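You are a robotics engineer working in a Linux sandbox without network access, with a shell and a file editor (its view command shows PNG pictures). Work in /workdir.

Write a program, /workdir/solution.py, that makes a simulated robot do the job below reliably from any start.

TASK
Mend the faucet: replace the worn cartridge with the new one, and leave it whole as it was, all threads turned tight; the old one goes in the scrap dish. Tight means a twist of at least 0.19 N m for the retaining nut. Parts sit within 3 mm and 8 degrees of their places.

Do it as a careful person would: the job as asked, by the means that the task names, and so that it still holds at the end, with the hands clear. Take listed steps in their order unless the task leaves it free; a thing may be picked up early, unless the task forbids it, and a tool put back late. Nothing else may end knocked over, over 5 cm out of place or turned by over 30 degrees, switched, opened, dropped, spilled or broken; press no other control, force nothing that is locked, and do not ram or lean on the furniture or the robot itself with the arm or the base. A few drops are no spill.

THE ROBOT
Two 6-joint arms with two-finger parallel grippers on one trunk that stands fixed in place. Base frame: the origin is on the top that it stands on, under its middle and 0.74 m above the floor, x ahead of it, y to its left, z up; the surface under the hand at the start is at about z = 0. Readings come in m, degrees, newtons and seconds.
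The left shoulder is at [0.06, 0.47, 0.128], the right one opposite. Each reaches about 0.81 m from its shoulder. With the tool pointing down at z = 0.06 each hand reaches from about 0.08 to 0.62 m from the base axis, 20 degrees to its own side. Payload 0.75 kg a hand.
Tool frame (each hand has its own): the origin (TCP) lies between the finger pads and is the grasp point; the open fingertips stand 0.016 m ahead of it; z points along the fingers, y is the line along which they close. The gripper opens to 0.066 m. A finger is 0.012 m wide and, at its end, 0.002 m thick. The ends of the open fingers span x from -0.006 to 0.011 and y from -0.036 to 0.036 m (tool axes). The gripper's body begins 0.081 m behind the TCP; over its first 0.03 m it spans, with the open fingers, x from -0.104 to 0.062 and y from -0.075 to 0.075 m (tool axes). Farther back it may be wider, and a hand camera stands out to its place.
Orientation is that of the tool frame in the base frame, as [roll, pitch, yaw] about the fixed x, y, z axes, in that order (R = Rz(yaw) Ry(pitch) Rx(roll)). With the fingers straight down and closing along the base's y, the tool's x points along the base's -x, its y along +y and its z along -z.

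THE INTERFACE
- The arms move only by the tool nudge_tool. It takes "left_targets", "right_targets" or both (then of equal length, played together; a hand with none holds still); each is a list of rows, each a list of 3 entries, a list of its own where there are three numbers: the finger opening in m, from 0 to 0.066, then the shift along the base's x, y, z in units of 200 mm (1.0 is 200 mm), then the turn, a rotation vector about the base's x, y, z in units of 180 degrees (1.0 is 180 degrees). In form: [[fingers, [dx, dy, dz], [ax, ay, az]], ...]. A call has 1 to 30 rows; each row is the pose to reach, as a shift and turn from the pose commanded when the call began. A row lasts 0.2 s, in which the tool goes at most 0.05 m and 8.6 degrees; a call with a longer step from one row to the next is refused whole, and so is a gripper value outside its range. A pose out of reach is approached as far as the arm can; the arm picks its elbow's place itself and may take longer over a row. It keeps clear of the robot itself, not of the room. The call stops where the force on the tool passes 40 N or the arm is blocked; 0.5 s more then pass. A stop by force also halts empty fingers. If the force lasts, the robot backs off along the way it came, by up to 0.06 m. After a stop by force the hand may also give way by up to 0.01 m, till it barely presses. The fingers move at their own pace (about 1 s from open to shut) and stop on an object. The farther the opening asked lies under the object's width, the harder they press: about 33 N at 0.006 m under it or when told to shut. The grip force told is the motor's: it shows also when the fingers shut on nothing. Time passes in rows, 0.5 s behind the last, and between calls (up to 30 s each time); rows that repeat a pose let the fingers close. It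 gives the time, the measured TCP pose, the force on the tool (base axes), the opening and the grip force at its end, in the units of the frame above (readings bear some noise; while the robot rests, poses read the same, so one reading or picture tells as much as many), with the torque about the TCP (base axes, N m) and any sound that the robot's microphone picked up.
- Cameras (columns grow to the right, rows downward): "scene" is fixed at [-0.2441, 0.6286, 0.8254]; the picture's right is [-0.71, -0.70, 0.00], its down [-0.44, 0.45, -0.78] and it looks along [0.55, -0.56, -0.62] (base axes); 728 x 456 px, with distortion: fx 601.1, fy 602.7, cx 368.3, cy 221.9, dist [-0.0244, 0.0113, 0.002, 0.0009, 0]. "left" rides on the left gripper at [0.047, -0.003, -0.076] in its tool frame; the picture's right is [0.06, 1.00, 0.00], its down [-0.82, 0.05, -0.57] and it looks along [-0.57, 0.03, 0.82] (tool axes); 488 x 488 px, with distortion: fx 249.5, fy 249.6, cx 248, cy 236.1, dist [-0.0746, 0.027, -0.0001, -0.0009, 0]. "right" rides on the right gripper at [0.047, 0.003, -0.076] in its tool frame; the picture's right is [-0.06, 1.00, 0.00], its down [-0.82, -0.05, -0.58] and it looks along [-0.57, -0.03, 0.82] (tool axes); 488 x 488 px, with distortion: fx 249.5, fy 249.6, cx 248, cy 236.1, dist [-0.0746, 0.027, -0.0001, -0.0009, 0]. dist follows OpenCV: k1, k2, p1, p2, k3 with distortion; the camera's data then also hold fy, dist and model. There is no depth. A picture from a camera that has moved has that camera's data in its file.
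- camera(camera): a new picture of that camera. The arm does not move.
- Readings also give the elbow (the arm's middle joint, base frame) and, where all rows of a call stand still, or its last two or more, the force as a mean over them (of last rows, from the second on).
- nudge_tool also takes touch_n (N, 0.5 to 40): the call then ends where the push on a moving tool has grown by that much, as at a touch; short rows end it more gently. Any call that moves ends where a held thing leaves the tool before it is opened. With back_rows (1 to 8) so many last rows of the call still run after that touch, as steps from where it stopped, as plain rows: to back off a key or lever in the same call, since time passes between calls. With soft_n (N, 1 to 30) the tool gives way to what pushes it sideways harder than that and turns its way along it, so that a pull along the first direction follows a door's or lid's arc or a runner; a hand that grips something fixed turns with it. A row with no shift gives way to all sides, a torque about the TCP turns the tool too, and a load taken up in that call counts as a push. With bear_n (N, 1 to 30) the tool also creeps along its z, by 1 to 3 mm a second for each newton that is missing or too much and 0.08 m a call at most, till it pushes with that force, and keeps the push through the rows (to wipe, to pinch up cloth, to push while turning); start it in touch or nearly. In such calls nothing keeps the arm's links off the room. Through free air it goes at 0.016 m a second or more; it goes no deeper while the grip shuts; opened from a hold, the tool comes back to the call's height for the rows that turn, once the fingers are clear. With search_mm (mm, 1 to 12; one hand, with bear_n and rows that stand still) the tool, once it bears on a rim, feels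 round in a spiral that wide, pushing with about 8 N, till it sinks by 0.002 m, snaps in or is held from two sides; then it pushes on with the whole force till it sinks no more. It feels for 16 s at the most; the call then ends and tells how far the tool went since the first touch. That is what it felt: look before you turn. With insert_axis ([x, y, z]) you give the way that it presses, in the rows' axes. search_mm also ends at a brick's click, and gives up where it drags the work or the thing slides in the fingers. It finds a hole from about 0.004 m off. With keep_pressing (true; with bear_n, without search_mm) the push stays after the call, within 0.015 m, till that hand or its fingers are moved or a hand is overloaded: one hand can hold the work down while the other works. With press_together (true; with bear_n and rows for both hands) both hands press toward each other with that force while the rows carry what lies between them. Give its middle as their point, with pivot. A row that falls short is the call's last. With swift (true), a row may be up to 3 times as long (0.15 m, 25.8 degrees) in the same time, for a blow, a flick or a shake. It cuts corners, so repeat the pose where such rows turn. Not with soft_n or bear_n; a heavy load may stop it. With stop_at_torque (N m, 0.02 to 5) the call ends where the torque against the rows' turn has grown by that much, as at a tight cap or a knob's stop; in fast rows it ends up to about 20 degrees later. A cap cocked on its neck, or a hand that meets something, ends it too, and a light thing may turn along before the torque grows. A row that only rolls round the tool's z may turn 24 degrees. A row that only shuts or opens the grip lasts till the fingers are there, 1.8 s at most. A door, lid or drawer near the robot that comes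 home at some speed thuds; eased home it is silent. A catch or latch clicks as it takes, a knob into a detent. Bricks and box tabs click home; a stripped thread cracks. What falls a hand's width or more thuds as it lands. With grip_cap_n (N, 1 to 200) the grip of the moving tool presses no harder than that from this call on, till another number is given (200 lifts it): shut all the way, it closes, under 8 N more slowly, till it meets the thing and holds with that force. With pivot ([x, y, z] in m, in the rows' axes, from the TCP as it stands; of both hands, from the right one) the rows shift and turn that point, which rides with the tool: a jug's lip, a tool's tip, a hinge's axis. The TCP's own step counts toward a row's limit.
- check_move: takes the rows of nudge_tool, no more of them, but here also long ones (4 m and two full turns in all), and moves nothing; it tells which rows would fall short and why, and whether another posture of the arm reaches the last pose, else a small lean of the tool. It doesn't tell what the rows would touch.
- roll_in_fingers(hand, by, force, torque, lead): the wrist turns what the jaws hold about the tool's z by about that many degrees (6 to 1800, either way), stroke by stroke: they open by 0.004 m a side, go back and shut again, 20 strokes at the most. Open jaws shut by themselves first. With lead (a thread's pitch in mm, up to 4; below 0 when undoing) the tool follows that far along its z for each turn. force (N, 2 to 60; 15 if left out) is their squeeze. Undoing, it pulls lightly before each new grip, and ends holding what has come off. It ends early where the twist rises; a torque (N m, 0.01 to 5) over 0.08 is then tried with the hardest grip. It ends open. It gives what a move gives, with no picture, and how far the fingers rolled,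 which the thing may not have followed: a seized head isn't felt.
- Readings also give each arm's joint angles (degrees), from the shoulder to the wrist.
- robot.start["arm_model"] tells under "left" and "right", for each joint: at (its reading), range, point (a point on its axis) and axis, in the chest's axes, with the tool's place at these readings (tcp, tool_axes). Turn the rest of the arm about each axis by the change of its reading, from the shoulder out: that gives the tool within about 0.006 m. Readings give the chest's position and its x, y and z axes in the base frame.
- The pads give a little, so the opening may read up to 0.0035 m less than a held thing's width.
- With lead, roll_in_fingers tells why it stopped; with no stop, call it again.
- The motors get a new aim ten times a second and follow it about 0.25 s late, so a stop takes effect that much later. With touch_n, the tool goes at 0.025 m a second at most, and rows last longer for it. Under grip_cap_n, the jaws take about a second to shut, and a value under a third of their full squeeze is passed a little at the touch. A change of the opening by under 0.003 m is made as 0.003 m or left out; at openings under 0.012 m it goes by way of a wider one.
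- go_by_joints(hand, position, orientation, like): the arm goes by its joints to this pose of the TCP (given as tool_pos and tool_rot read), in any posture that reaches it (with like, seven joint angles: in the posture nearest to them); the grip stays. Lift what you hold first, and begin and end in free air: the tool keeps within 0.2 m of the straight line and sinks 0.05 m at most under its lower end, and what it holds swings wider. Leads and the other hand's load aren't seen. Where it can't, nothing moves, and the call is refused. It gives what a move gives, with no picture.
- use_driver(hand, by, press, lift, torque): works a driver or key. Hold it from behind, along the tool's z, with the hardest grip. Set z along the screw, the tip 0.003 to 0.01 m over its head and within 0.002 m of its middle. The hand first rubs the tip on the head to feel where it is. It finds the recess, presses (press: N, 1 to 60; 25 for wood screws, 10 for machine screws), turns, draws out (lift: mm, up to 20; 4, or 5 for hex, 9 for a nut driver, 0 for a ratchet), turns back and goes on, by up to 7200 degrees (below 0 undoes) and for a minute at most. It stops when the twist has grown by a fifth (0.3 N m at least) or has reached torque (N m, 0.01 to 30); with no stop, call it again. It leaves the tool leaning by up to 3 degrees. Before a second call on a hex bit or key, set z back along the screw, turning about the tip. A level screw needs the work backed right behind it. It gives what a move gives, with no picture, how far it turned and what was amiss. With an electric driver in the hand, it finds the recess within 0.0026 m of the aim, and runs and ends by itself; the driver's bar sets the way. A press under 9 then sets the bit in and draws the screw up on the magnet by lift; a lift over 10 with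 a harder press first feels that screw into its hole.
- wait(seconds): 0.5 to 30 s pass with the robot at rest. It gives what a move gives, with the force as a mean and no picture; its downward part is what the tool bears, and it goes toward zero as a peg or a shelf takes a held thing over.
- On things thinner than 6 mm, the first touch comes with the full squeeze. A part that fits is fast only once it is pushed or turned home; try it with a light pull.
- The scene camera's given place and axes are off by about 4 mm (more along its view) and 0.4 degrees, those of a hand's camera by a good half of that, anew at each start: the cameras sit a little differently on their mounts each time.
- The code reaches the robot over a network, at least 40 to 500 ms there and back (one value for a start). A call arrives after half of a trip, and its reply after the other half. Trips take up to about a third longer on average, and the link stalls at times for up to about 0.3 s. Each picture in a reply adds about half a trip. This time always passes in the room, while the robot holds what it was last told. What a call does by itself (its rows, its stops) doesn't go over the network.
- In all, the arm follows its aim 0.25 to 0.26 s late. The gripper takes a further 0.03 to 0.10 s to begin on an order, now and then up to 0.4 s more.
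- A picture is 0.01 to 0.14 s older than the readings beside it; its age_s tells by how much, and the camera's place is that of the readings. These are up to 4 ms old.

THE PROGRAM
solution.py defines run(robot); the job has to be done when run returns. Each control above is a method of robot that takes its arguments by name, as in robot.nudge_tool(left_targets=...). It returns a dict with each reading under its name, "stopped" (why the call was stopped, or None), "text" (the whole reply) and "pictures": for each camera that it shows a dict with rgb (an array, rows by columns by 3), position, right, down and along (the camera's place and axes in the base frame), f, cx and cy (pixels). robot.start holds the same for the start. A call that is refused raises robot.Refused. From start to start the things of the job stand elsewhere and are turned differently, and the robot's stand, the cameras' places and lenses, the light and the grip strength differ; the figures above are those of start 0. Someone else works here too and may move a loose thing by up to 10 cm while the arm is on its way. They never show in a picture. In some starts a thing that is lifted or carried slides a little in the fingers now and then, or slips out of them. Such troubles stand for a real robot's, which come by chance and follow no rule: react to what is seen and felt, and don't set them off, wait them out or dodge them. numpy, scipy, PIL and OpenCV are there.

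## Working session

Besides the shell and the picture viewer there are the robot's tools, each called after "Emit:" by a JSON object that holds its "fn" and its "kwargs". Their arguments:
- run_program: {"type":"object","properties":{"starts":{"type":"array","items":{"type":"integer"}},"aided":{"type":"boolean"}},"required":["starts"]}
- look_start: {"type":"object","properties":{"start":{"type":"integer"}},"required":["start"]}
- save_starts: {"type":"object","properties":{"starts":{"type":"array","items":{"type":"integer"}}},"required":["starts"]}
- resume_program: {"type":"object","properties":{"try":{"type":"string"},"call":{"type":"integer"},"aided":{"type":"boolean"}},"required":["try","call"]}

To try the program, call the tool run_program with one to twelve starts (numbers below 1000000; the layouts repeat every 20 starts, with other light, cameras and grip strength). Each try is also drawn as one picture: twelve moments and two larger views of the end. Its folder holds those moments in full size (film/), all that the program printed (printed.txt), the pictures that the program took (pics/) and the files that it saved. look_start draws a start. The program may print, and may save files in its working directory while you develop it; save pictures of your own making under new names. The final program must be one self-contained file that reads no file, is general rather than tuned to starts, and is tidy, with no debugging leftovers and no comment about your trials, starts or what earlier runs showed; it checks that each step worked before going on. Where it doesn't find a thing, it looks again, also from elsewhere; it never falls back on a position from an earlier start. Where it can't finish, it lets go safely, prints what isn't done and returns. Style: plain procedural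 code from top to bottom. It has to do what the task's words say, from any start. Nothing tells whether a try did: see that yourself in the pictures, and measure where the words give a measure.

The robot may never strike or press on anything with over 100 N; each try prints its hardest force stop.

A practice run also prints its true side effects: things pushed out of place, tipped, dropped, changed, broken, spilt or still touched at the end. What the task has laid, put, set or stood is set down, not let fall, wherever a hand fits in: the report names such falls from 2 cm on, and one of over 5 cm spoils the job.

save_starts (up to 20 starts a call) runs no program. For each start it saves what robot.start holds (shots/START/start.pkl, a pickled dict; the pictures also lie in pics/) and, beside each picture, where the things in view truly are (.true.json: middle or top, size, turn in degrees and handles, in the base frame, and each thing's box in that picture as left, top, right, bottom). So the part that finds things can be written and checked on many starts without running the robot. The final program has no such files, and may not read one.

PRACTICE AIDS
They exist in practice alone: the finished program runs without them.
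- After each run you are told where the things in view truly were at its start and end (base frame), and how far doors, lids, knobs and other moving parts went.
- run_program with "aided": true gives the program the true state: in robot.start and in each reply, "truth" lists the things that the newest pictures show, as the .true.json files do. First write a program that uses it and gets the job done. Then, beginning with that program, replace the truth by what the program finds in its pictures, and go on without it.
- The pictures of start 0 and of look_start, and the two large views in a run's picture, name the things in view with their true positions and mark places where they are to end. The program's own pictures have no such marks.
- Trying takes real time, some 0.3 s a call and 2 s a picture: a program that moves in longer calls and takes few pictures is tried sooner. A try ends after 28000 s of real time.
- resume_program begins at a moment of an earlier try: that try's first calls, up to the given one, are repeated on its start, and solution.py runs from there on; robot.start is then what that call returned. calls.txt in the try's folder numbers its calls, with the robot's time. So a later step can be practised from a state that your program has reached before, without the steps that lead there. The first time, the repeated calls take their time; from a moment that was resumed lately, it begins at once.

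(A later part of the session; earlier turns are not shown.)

```bash
cd /workdir/dev; cat src/40_handling.py
```

```text
# ---------------------------------------------------------------- taking and putting

# How far over its seat a part is lined up, and how far over it the part may stop and still count as on it.
ENTRY = {"cartridge": 0.028, "ring": 0.024, "nut": 0.03, "shroud": 0.035, "handle": 0.025}
SEATED = {"cartridge": 0.008, "ring": 0.008, "nut": 0.003, "shroud": 0.004, "handle": 0.008}


def grip_room(arm, name, pose, grip):
    """The room for a grip on a part at this pose and, if the grip is a straight one, on the faucet too."""
    hand, faucet = chain(pose, grip["pose"]), ["faucet", name, *arm["stack"]]
    skip = faucet if pose[1][2] > arm["table"] + 0.09 else [name]
    if hand[0][2, 2] > -0.4 or clearance(arm, [hand], skip, opening=grip["opening"])[0] < TIGHT:
        return -1.0
    here = room(arm, hand, skip, ground(arm, pose[1]), grip["opening"])
    return min(here, room(arm, chain(seat(arm, name), grip["pose"]), faucet)) if grip["straight"] else here


def room_to_go_on(arm, name, pose):
    """The room for a straight grip on an upright part, or for a grip that brings a fallen one nearer to upright."""
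    tilt = tilt_of(pose[0])
    options = [grip for grip in SLANTED[name] if abs(LEANS[grip["lean"]]) < tilt - 45] or STRAIGHT[name]
    return max(grip_room(arm, name, pose, grip) for grip in options)


def choose_grip(arm, name, options):
    """The handiest grip that has room; among slanted ones of one lean, that is where the wrist bends least."""
    pose = pose_of(arm, name)
    easy = pose[0].T @ down(bearing(arm, pose[1]), 15)
    if not options[0]["straight"]:
        options = sorted(options, key=lambda grip: (list(LEANS).index(grip["lean"]), np.linalg.norm(grip["pose"][0] - easy)))
    return roomiest(options, lambda grip: (grip_room(arm, name, pose, grip) - TIGHT) / 4 ** abs(LEANS[grip["lean"]] / 90) + TIGHT,
                    MARGIN, "to take the " + name)


def over(arm, name, pose):
    """The pose, raised till the fingers and what they hold are well above a thing."""
    hangs = np.linalg.norm(arm["in hand"][1]) if arm["held"] else 0.016
    return within_reach(arm, raised(pose, max(top_of(arm, name) + hangs + MARGIN + 0.002 - pose[1][2], 0.03)))


def straddle(arm, name, options):
    """Brings the open fingers down around a part."""
    def around():
        return chain(pose_of(arm, name), arm["grip"]["pose"])

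    def viewpoint():
        arm["grip"] = choose_grip(arm, name, options)
        arm["opening"] = arm["grip"]["opening"]
        return over(arm, thing, around())

    thing = "faucet" if name in arm["stack"] else name
    view = visit(arm, thing, viewpoint)
    move(arm, over(arm, thing, around()))
    move(arm, around(), step=0.008)
    if not sight(arm, thing, [view, look(arm)], 0.001):
        raise RuntimeError("the %s isn't between the fingers" % name)
    settle(arm, around())


def shut_on(arm, name):
    arm["width"] = fingers(arm, 0)
    if abs(arm["width"] - arm["grip"]["width"]) > 0.004:
        raise RuntimeError("the fingers don't shut on the " + name)


def note_grip(arm, name):
    """Notes how a part that is still in its place sits in the shut fingers."""
    (rot, pos), pose = tool(arm), pose_of(arm, name)
    if name == "cartridge" and arm["grip"]["straight"]:
        pose = yawed((yaw_of(rot) - yaw_of(pose[0]) + 90) % 180 - 90) @ pose[0], pose[1]
    spread = [0.001, 0.001, 0.001 * (name in arm["stack"]), 0, 0, 0.03 * (name == "handle")]
    seen, score = fit([look(arm)], edges_of(name, pose[0]), pose, spread)
    arm["held"], arm["in hand"] = name, chain(undo((rot, pos)), seen if score > 0.3 else pose)
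    arm["stack"].pop(name, None)
    arm["things"].pop(name, None)


def check_grip(arm, view):
    """Measures anew how the held part sits in the fingers, in which it may have slid or swung round the pads."""
    hand, name, found = tool(arm), arm["held"], []
    rot, pos = chain(hand, arm["in hand"])
    pads = (hand[1] + PADS * hand[0][:, 2] - pos) @ rot
    for swing in np.radians(np.arange(-60, 61, 15)):
        swung = turn(hand[0][:, 1] * swing) @ rot
        spread = [0.002, 0.001, 0.004, 0, 0.1 * bool(swing), 0.02 * (name == "handle")]
        pose, score = fit([view], shifted(edges_of(name, swung), *-pads), (swung, pos + rot @ pads), spread, hand[0])
        found.append((chain(pose, (np.eye(3), -pads)), score - 0.35 * bool(swing)))
    pose, score = max(found, key=lambda pair: pair[1])
    if score > 0.3:
        arm["in hand"] = chain(undo(hand), pose)


def let_go(arm, opening):
    """Takes the push off the hand, then opens it."""
    arm["held"] = None
    play(arm, [joints(arm)], free=False)
    fingers(arm, opening)


def lift_clear(arm, name=None):
    """Rises slowly and straight till the hand and its load are above a thing, or above the faucet if they are on it."""
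    place = tool(arm)[1]
    on_faucet = off_axis(arm, place) < 0.04 and place[2] > arm["table"] + 0.11
    move(arm, over(arm, name or ("faucet" if on_faucet else "table"), tool(arm)), step=0.006)


def pick(arm, name, kind=STRAIGHT):
    """Takes a part from where it is and lifts it."""
    straddle(arm, name, kind[name])
    if name == "nut" and name in arm["stack"]:
        unscrew(arm)
    shut_on(arm, name)
    note_grip(arm, name)
    lift_clear(arm)


def lower(arm, goal, press):
    """Lowers the tool toward a pose till the arm trails by press; tells how far above the pose that is."""
    height = tool(arm)[1][2] - goal[1][2]
    for aim in np.linspace(height, -press - 0.001, int(height / 0.008) + 3)[1:]:
        move(arm, raised(goal, aim), step=0.003, free=False)
        height = tool(arm)[1][2] - goal[1][2]
        if height - aim > press:
            break
    return height


def set_down(arm, pose, on="table"):
    """Puts the held part down at a pose and withdraws the hand."""
    name, goal = arm["held"], chain(pose, undo(arm["in hand"]))
    travel(arm, over(arm, on, goal))
    move(arm, raised(goal, 0.01), step=0.008, free=False)
    lower(arm, goal, 0.003)
    arm["things"][name] = pose[0], np.r_[chain(tool(arm), arm["in hand"])[1][:2], pose[1][2]]
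    let_go(arm, arm["grip"]["opening"])
    if name == "handle" and arm["grip"]["lean"] == 70:    # a finger is under the lever
        move(arm, chain(tool(arm), (np.eye(3), -0.035 * UP)), step=0.005)
    lift_clear(arm, name)


def stands(arm, places, turns):
    """Poses for the held part at these places, as upright as the grip allows, with the tool turned so far from the arm's direction."""
    hand, tilt = arm["in hand"][0].T, LEANS[arm["grip"]["lean"]]
    rot = yawed(np.degrees(np.arctan2(hand[0, 1], hand[1, 1])))
    x, _, z = turn([0, np.radians(tilt), 0]) @ rot @ hand[:, 2]
    lean = np.degrees(np.arctan2(x, -z))
    tilt += lean - np.clip(lean, -40, 60)
    rot = turn([0, np.radians(tilt), 0]) @ rot
    return [(yawed(bearing(arm, place) + by) @ rot, place + UP * foot_height(arm["held"], tilt)) for place in places for by in turns]


def free_places(arm):
    """Places on the table, but not in the dish, the nearest to the hand first."""
    places = grid([0.3, 0, arm["table"]], 0.44, 0.02)
    places = places[(abs(places[:, 0] - 0.3) < 0.21) & (ground(arm, places) == 0)]
    return places[np.argsort(np.linalg.norm(places - tool(arm)[1], axis=1))]


def standing_room(arm, pose):
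    return room(arm, chain(pose, undo(arm["in hand"])), floor=0, opening=OPEN)


def park(arm):
    """Stands the held part on a free place of the table, on the arm's own side and well within its reach."""
    check_grip(arm, look(arm))
    shoulder = arm["points"][0]
    places = [place for place in free_places(arm) if place[1] / shoulder[1] > 0.32 and np.linalg.norm(place - shoulder) < 0.47]
    poses = stands(arm, places, (0, 60, -60, 120, -120))
    set_down(arm, roomiest(poses, lambda pose: standing_room(arm, pose), 0.03, "for the " + arm["held"]))


def peek(arm):
    """A pose from which the camera sees the faucet's top past the held part."""
    rot, pos = chain(seat(arm, arm["held"]), undo(arm["in hand"]))
    return over(arm, "faucet", (rot, pos - 0.04 * rot[:, 0]))


def mount(arm):
    """Lowers the held part onto its seat on the faucet and keeps hold of it."""
    name = arm["held"]
    check_grip(arm, visit(arm, "faucet", lambda: peek(arm)))
    goal = chain(seat(arm, name), undo(arm["in hand"]))
    if tilt_of(goal[0]) < 170:
        raise RuntimeError("the %s has swung in the fingers" % name)
    move(arm, over(arm, "faucet", goal))
    move(arm, raised(goal, ENTRY[name]), step=0.006)
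    settle(arm, raised(goal, ENTRY[name]), 0.0005)
    if lower(arm, goal, 0.005) > SEATED[name]:
        raise RuntimeError("the %s doesn't go onto its seat" % name)
```

```bash
cd /workdir/dev; cat src/45_nut.py src/50_job.py
```

```text
# ---------------------------------------------------------------- the nut and the handle

PITCH = 0.0015
STROKE = np.radians([-35, 155])    # the wrist's roll at the ends of a stroke; growing, it tightens


def roll(arm, angle, **options):
    """Rolls the wrist alone to an angle."""
    start = joints(arm)
    count = int(abs(angle - start[5]) / np.radians(7.3)) + 1
    return play(arm, np.linspace(start, np.r_[start[:5], angle], count + 1)[1:], free=False, **options)


def stroke_nut(arm, angle, **options):
    """Turns the gripped nut and notes its new height; the circle that the TCP runs shows where its axis truly is."""
    (rot0, pos0), start, faucet = tool(arm), joints(arm)[5], arm["things"]["faucet"]
    whole = roll(arm, angle, **options)
    (rot1, pos1), turned = tool(arm), joints(arm)[5] - start
    arm["stack"]["nut"] = np.clip(arm["stack"]["nut"] - PITCH * turned / (2 * np.pi), SEATS["nut"], SEATS["nut"] + THREAD)
    if abs(reading(arm, "width") - arm["width"]) > 0.002:
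        raise RuntimeError("the fingers slide on the nut")
    if abs(turned) > 2:
        off = np.linalg.solve((rot0 - rot1)[:2, :2], (pos1 - pos0)[:2])
        arm["things"]["faucet"] = faucet[0], np.r_[pos1[:2] + rot1[:2, :2] @ off, faucet[1][2]]
    return whole


def regrip_nut(arm, angle):
    """Rolls the open fingers to an angle and shuts them on the nut."""
    let_go(arm, OPEN)
    rolled = np.r_[joints(arm)[:5], angle]
    goal = down(yaw_of(forward(arm, rolled)[0]) + 180), seat(arm, "nut")[1] + UP * arm["grip"]["pose"][1][2]
    play(arm, sweep(arm, joints(arm), inverse(arm, goal, rolled)))
    settle(arm, goal)
    shut_on(arm, "nut")


def unscrew(arm):
    """Turns the nut back, stroke by stroke, till it is off its thread and follows a light pull."""
    blocked = False
    for _ in range(12):
        if blocked or arm["stack"]["nut"] > SEATS["nut"] + THREAD - 0.0002:
            shut_on(arm, "nut")
            start = tool(arm)
            move(arm, raised(start, 0.011), step=0.003, free=False)
            rise = tool(arm)[1][2] - start[1][2]
            if rise > 0.005:
                arm["stack"]["nut"] += rise
                return
            move(arm, start, step=0.003, free=False)
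        regrip_nut(arm, STROKE[1])
        blocked = not stroke_nut(arm, STROKE[0], **dict(stop_at_torque=0.3) if arm["stack"]["nut"] > SEATS["nut"] else {})
    raise RuntimeError("the nut doesn't come off")


def wring(arm, idle):
    """Turns the nut on in small steps till it resists hard or the pads slide; tells the twist that it has taken."""
    start, twist = tool(arm)[1], 0.0
    for _ in range(8):
        stroke_nut(arm, joints(arm)[5] + np.radians(4), push=5, hold=1)
        twist = max(twist, reading(arm, "moment")[2] - idle)
        if twist > 0.4 or np.linalg.norm((tool(arm)[1] - start)[:2]) > 0.0025:
            break
    return twist


def tighten(arm):
    """Screws the nut down from the start of its thread till the twist is well over the one asked for."""
    idle = [0.15]    # the wrist's own friction, which is read while the nut runs freely
    for _ in range(12):
        regrip_nut(arm, STROKE[0])
        if stroke_nut(arm, STROKE[1], push=5, stop_at_torque=0.2):
            idle.append(reading(arm, "moment")[2])
        elif joints(arm)[5] < STROKE[1] - 0.4 and wring(arm, np.median(idle)) > 0.25:
            if arm["stack"]["nut"] > SEATS["nut"] + PITCH:
                raise RuntimeError("the nut jams before it is down")
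            arm["stack"]["nut"] = SEATS["nut"]
            return
    raise RuntimeError("the nut doesn't get tight")


def snap_on(arm):
    """Pushes the held handle down, harder and harder, till it is heard to snap onto the stem."""
    q = joints(arm)
    for force in range(10, 27, 4):
        play(arm, [q] * 3, free=False, push=force, hold=2)
        if "snap" in str(arm["reply"].get("heard")):
            return
    raise RuntimeError("the handle doesn't snap on")


# ---------------------------------------------------------------- getting a part to the right hand

def go_home(arm):
    travel(arm, own_side(arm, *HOME))


def scrapped(arm, name):
    """Tells whether a part is the worn cartridge and is in the dish."""
    rot, pos = pose_of(arm, name)
    return name == "cartridge" and "spare" in arm["things"] and pos[2] < 0.05 and in_dish(arm, pos + 0.03 * rot[:, 2])


def ready(arm, name):
    """Tells whether a part is on the faucet or in the dish, or stands where a straight grip can take it."""
    pose = pose_of(arm, name)
    return name in arm["stack"] or scrapped(arm, name) or upright(pose) and room_to_go_on(arm, name, pose) > 0.003


def tell(left, right):
    """Passes on to the left arm what the right one knows."""
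    left["stack"] = dict(right["stack"])
    left["things"] = {name: left["things"][name] if name in FIXED else chain(left["from right"], pose)
                      for name, pose in right["things"].items()}


def take_turns(arm, name, right, left):
    """An arm passes on what it knows of a part and goes out of the way; gives the other arm."""
    if arm is left:
        note_part(right, name, chain(undo(left["from right"]), pose_of(left, name)))
    else:
        tell(left, right)
    go_home(arm)
    return right if arm is left else left


def room_to_take(arm, name):
    return max(grip_room(arm, name, arm["things"][name], grip) for grip in SLANTED[name])


def choose_arm(name, right, left):
    """The arm that is nearer to a part, unless it lacks the room to take it and the other one doesn't."""
    tell(left, right)
    arms = [right, left] if right["things"][name][1][1] < 0 else [left, right]
    return max(arms, key=lambda arm: np.clip(room_to_take(arm, name), TIGHT, 0.005))


def raking(arm, name):
    """The tool's poses with the fingertips over the back of a part, on its top, and drawn away from what hems the part in."""
    (rot, pos), (radius, height) = arm["things"][name], BOXES[name][0][4:]
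    middle, lying, strokes = pos + rot[:, 2] * height / 2, abs(rot[2, 2]) < 0.7, []
    top, others = middle + UP * ((radius if lying else height / 2) - 0.007), arm["things"].keys() - {name, "table"}
    yaws = sorted(range(0, 360, 15), key=lambda yaw: -distance(arm, middle + np.outer([0.015, 0.04], yawed(yaw)[:, 0]), others).sum())
    for yaw in yaws[:5]:
        way, side = yawed(yaw).T[:2]
        tips = [top + UP * 0.02 - way * (0.013 if lying else 0.005), top, middle + 0.04 * way]
        for hand in [turn(side * lean) @ down(yaw + by) for lean in (0, 0.3, 0.6) for by in (90, -90)]:
            strokes.append([(hand, tip - 0.016 * hand[:, 2]) for tip in tips])
    return roomiest(strokes, lambda poses: min(room(arm, pose, [name], ground(arm, pos)) for pose in poses), 0.005, "to get at the " + name)


def rake(arm, name):
    """Draws a part that no grip can get at into the open with the shut fingers."""
    fingers(arm, 0)
    visit(arm, name, lambda: raised(raking(arm, name)[0], 0.03))
    start, _, end = raking(arm, name)
    travel(arm, raised(start, 0.03))
    move(arm, start, step=0.006)
    settle(arm, start)
    lower(arm, raised(start, -0.02), 0.003)
    move(arm, end, step=0.003, free=False)
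    lift_clear(arm, name)
    fingers(arm, OPEN)
    search(arm, name, wide=False)


def next_place(arm, right, turns):
    """A pose for the held part on the table, from which the right hand can go on with it."""
    def gap(pose):
        theirs = chain(undo(arm["from right"]), pose)
        if stretch(right, down(0), theirs[1] + UP * 0.08) > REACH - 0.02 or standing_room(arm, pose) < 0.003:
            return -1.0
        return min(standing_room(arm, pose), room_to_go_on(dict(right, held=None), arm["held"], theirs))

    return roomiest(stands(arm, free_places(arm), turns), gap, 0.03, "to put the %s down" % arm["held"])


def turn_over(arm, right, turns):
    """Stands a handle that lay on its head on its lever's tip and draws the hub down, so that it swings between the pads."""
    lean, lever = arm["grip"]["lean"], 0.075
    grip = grips(0.012, 0.055, 0.028, [180 * (lean > 0)], [lean - LEANS[lean]])[0]
    swung = {"grip": grip, "in hand": undo(grip["pose"]), "width": 0.025}
    pose = next_place({**arm, **swung}, right, turns)
    rot, pos = chain(pose, grip["pose"])
    arc = [(rot, pos + pose[0] @ [lever * (np.cos(a) - 1), 0, lever * np.sin(a) - 0.015]) for a in np.radians(np.linspace(75, 10, 6))]
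    travel(arm, raised(arc[0], 0.04))
    arm.update(swung)
    for point in arc:
        move(arm, point, step=0.004, free=False)
    return pose


def fetch(arm, name, right):
    """A hand takes a part and puts it down, more upright if it has fallen, where the right hand can go on with it."""
    fallen = not upright(arm["things"][name])
    pick(arm, name, SLANTED)
    turns = (0, 25, -25, 60, -60) + (120, -120, 180) * fallen
    on_its_head = name == "handle" and arm["grip"]["lean"] in (-125, 145)
    set_down(arm, turn_over(arm, right, turns) if on_its_head else next_place(arm, right, turns))
    if fallen and tilt_of(arm["things"][name][0]) < 45:
        search(arm, name, wide=False)


def free_hand(arm):
    """Puts down what the fingers still hold, or else opens them and rises; tells whether it put something down."""
    width, place = reading(arm, "width"), tool(arm)[1]
    if arm["held"] and width > 0.003 and not (width < arm["width"] - 0.003 and off_axis(arm, place) < 0.03):
        arm["width"] = width
        if place[2] < 0.24:
            lift_clear(arm)
        park(arm)
        return True
    if arm["held"]:
        arm["things"][arm["held"]] = np.eye(3), np.r_[place[:2], arm["table"]]
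    let_go(arm, OPEN)
    move(arm, raised(tool(arm), max(0.25 - place[2], 0.0)), step=0.008)
    return False


def attempt(step, name, right, left):
    """Runs a step of the right hand with a part, which is fetched first where it lies awkwardly or out of reach, or raked free.

    After a mishap the hand is freed, the part is searched for, if need be by the other hand too, and the step begins anew.
    """
    arm, mishaps, lost = right, 0, False
    for tries in range(12):
        try:
            if lost and not free_hand(arm):
                score = search(arm, name, wide=mishaps % 3 == 0)
                if score < CLEAR or mishaps == 4:
                    arm = take_turns(arm, name, right, left)
                    search(arm, name, wide=True, least=min(score, CLEAR))
            lost = False
            if arm is left:
                arm = take_turns(left, name, right, left)
            if ready(right, name):
                return step(right, name)
            if choose_arm(name, right, left) is left:
                arm = take_turns(right, name, right, left)
            if room_to_take(arm, name) > (TIGHT if tries > 3 else 0):
                fetch(arm, name, right)
            else:
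                rake(arm, name)
        except (RuntimeError, right["robot"].Refused) as trouble:
            print("Mishap: %s." % trouble)
            mishaps, lost = mishaps + 1, True
            if mishaps == 7:
                break
    raise RuntimeError("the tries with the %s keep failing" % name)


# ---------------------------------------------------------------- the job

def look_around(right, left):
    """Each hand looks over its side; the faucet, which both of them see, ties their frames together."""
    swing(left, own_side(left, *HOME))
    right["stack"], views = dict(SEATS), survey(right)
    for name, near in [("faucet", (0.22, -0.07)), ("dish", (0.3, -0.33)), ("card", (0.5, -0.03))]:
        right["things"][name] = spot(right, views, name, near, 0.16)[0]
    right["things"]["wall behind the card"] = np.eye(3), right["things"]["card"][1]
    swing(right, own_side(right, *HOME))
    views, faucet = survey(left), right["things"]["faucet"]
    places = grid(np.r_[faucet[1][:2], left["table"]], 0.048, 0.008)
    seen = scan(views, EDGES["faucet"], places, 0.008, yaw_of(faucet[0]) + np.arange(-6, 7, 3))[0]
    left["from right"], right["from right"] = chain(seen, undo(faucet)), (np.eye(3), np.zeros(3))
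    right["things"]["spare"] = chain(undo(left["from right"]), spot(left, views, "cartridge", (0.28, 0.25), 0.18)[0])
    swing(left, own_side(left, *HOME))


def take_off(arm, name):
    """Takes a part off the faucet and stands it aside."""
    pick(arm, name)
    park(arm)
    if not sight(arm, name, [look(arm)], 0.003):
        raise RuntimeError("the %s doesn't stand where it was put" % name)


def scrap(arm, name):
    """Takes the worn cartridge and stands it in the dish; the new one then goes by its name."""
    def stand():
        rot, pos = arm["things"]["dish"]
        places = pos + np.array(sorted(grid(UP * DISH, 0.015, 0.015), key=np.linalg.norm)) @ rot.T
        return roomiest(stands(arm, places, (0, 45, -45, 90, -90)), lambda pose: standing_room(arm, pose), MARGIN, "over the dish")

    if not scrapped(arm, name):
        pick(arm, name)
        visit(arm, "dish", lambda: raised(chain(stand(), undo(arm["in hand"])), 0.12))
        set_down(arm, stand(), "dish")
        view = look(arm)
        if not (sight(arm, name, [view], 0.003) and sight(arm, "dish", [view], 0.004) and scrapped(arm, name)):
            raise RuntimeError("the worn cartridge doesn't stand in the dish")
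    arm["things"].update(scrap=arm["things"][name], cartridge=arm["things"].pop("spare"))


def put_on(arm, name):
    """Puts a part on the faucet, makes it fast and checks that it shows there."""
    pick(arm, name)
    mount(arm)
    if name == "handle":
        snap_on(arm)
    arm["stack"][name] = SEATS[name] + THREAD * (name == "nut")
    if name == "nut":
        tighten(arm)
    let_go(arm, arm["grip"]["opening"])
    lift_clear(arm)
    if not sight(arm, "faucet", [look(arm)], 0.003):
        raise RuntimeError("the %s doesn't show on the faucet" % name)


def run(robot):
    right, left = make_arm(robot, "right"), make_arm(robot, "left")
    to_do = ([("take the %s off" % name, take_off, name) for name in ("handle", "shroud", "nut", "ring")]
             + [("put the worn cartridge in the dish", scrap, "cartridge")]
             + [("put the %s on" % name, put_on, name) for name in SEATS])
    try:
        look_around(right, left)
        while to_do:
            attempt(*to_do[0][1:], right, left)
            to_do.pop(0)
        print("The faucet is mended.")
    except Exception as trouble:
        print("Stopped, because %s. Not done: %s." % (trouble, ", ".join(step[0] for step in to_do)))
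    for arm in (left, right):
        try:
            free_hand(arm)
            go_home(arm)
        except Exception as trouble:
            print("The %s hand stays where it is, because %s." % (arm["hand"], trouble))
```

View /workdir/runs/064_start300/film.png

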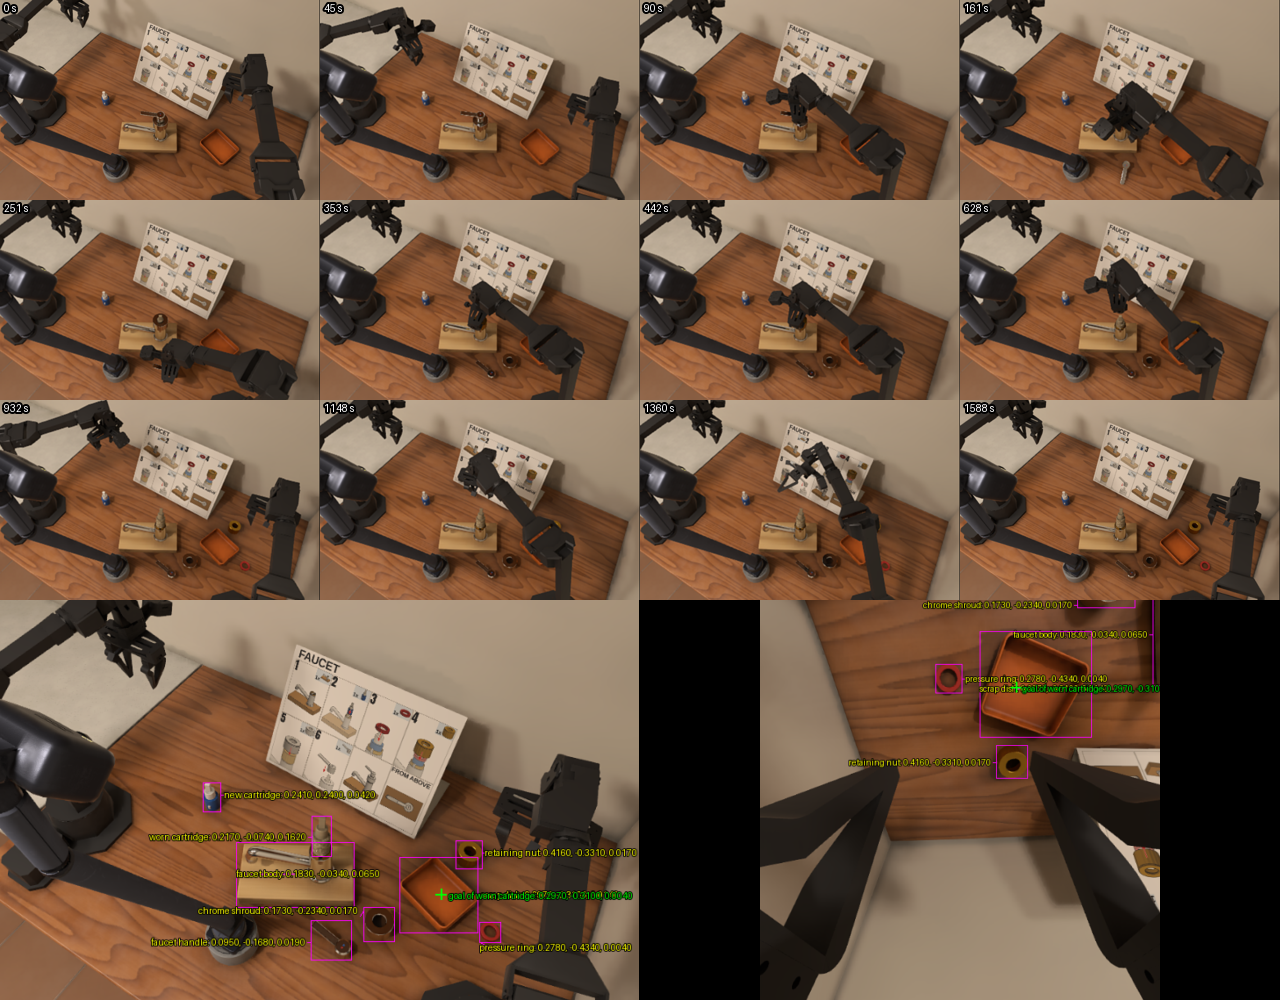

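```bash
cd /workdir; ls runs/064_start300/pics | grep png | tr '\n' ' '; echo; sed -n 215,330p runs/064_start300/calls.txt | awk '{printf "%s:%s:%s ", $1,$2,substr($4,1,3)}'
```

```text
000_left.png 000_right.png 000_scene.png 003_right.png 006_right.png 008_right.png 010_right.png 013_right.png 015_right.png 018_right.png 020_right.png 023_right.png 025_right.png 029_left.png 031_left.png 034_left.png 036_left.png 039_left.png 041_left.png 044_left.png 046_left.png 049_left.png 051_left.png 057_right.png 060_right.png 065_right.png 068_right.png 078_right.png 083_right.png 086_right.png 089_right.png 091_right.png 096_right.png 100_right.png 105_right.png 119_right.png 123_right.png 125_right.png 127_right.png 131_right.png 134_right.png 137_right.png 140_right.png 150_right.png 153_right.png 156_right.png 161_right.png 163_right.png 174_right.png 178_right.png 181_right.png 233_right.png 235_right.png 247_right.png 250_right.png 253_right.png 256_right.png 259_right.png 269_right.png 272_right.png 276_right.png 281_right.png 286_right.png 289_right.png 291_right.png 294_right.png 295_right.png 298_right.png 300_right.png 303_right.png 306_right.png 308_right.png 310_right.png 313_right.png 316_right.png 320_right.png 323_right.png 330_right.png 336_right.png 339_right.png 341_right.png 344_right.png 345_right.png 348_right.png 350_right.png 352_right.png 355_right.png 358_right.png 360_right.png 362_right.png 365_right.png 369_left.png 372_left.png 374_left.png 376_left.png 379_left.png 381_left.png 383_left.png 385_left.png 388_left.png 396_right.png 399_right.png 401_right.png 403_right.png 406_right.png 408_right.png 410_right.png 412_right.png 415_right.png 419_left.png 422_left.png 424_left.png 426_left.png 429_left.png 431_left.png 433_left.png 435_left.png 438_left.png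 446_right.png 448_right.png 450_right.png 452_right.png 453_right.png 456_right.png 458_right.png 460_right.png 464_right.png 466_right.png 468_right.png 470_right.png 473_right.png 476_left.png 480_left.png 482_left.png 484_left.png 487_left.png 489_left.png 491_left.png 493_left.png 496_left.png 502_right.png 503_right.png 507_right.png 509_right.png 511_right.png 512_right.png 515_right.png 517_right.png 519_right.png 523_right.png 525_right.png 527_right.png 529_right.png 532_right.png 536_right.png 539_right.png 541_right.png 543_right.png 544_right.png 548_right.png 550_right.png 552_right.png 555_right.png 557_right.png 559_right.png 561_right.png 564_right.png 567_left.png 571_left.png 573_left.png 575_left.png 578_left.png 580_left.png 582_left.png 584_left.png 587_left.png 592_right.png 593_right.png 598_right.png 600_right.png 602_right.png 603_right.png 606_right.png 608_right.png 610_right.png 613_right.png 615_right.png 617_right.png 619_right.png 622_right.png 627_right.png 630_right.png 632_right.png 634_right.png 637_right.png 639_right.png 641_right.png 643_right.png 646_right.png 649_left.png 652_left.png 654_left.png 656_left.png 660_left.png 662_left.png 664_left.png 666_left.png 669_left.png 
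215:481.2:cam 216:482.5:nud 217:485.2:nud 218:485.6:cam 219:487.1:nud 220:488.9:nud 221:489.2:cam 222:492.7:nud 223:493.0:cam 224:498.3:nud 225:501.0:nud 226:502.5:nud 227:503.7:nud 228:504.9:nud 229:506.2:nud 230:507.4:nud 231:509.3:nud 232:511.4:nud 233:511.8:cam 234:514.7:nud 235:518.5:nud 236:518.9:cam 237:520.2:nud 238:522.2:nud 239:522.5:cam 240:524.0:nud 241:525.3:nud 242:526.6:nud 243:528.6:nud 244:529.0:cam 245:531.9:nud 246:533.0:nud 247:535.2:nud 248:536.7:nud 249:537.1:cam 250:538.7:nud 251:540.4:nud 252:540.7:cam 253:544.2:nud 254:544.5:cam 255:548.4:nud 256:548.7:cam 257:567.0:cam 258:570.9:nud 259:572.0:nud 260:572.3:cam 261:575.0:nud 262:575.4:cam 263:577.3:nud 264:577.6:cam 265:579.9:nud 266:580.9:nud 267:581.2:cam 268:584.0:nud 269:584.3:cam 270:586.5:nud 271:586.9:cam 272:589.8:nud 273:590.8:nud 274:591.1:cam 275:593.6:nud 276:594.7:nud 277:595.0:cam 278:627.8:nud 279:629.2:nud 280:629.5:cam 281:630.8:nud 282:632.9:nud 283:633.2:cam 284:634.8:nud 285:636.0:nud 286:637.3:nud 287:638.5:nud 288:639.8:nud 289:641.8:nud 290:642.2:cam 291:644.9:nud 292:646.4:nud 293:647.5:nud 294:649.7:nud 295:651.0:nud 296:651.3:cam 297:652.9:nud 298:654.5:nud 299:654.8:cam 300:658.3:nud 301:658.7:cam 302:662.7:nud 303:663.0:cam 304:682.4:cam 305:686.3:nud 306:687.3:nud 307:687.7:cam 308:690.4:nud 309:690.7:cam 310:692.6:nud 311:692.9:cam 312:695.2:nud 313:696.2:nud 314:696.6:cam 315:699.3:nud 316:699.6:cam 317:701.8:nud 318:702.2:cam 319:705.1:nud 320:705.4:cam 321:707.9:nud 322:708.9:nud 323:709.3:cam 324:740.7:nud 325:744.8:nud 326:745.1:cam 327:747.4:nud 328:748.5:nud 329:748.8:cam 330:751.6:nud 
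```

```bash
cd /workdir; cat > dev/sheet.py <<'E'
import sys, cv2, numpy as np, glob
run=sys.argv[1]; ims=[]
for n in sys.argv[2:]:
    f=glob.glob('/workdir/runs/%s/pics/%03d_*.png'%(run,int(n)))[0]
    im=cv2.resize(cv2.imread(f),(400,400)); cv2.putText(im,n,(4,16),0,0.6,(0,255,255),2); ims.append(im)
while len(ims)%4: ims.append(0*ims[0])
cv2.imwrite('/workdir/v/a.png',np.vstack([np.hstack(ims[i:i+4]) for i in range(0,len(ims),4)]))
E
python dev/sheet.py 064_start300 276 281 286 289 291 294 295 298 323 330 336 339 341 344 345 348; cat runs/064_start300/pics/286_right.json | head -30
```

```text
{"position": [0.226, -0.1249, 0.3207], "right": [-0.9273, -0.3708, 0.0516], "down": [-0.2693, 0.7565, 0.5959], "along": [-0.26, 0.5387, -0.8014], "f": 249.5, "cx": 248.0, "cy": 236.1, "fy": 249.6, "dist": [-0.0746, 0.027, -0.0001, -0.0009, 0], "model": "radial", "age_s": 0.039}
```

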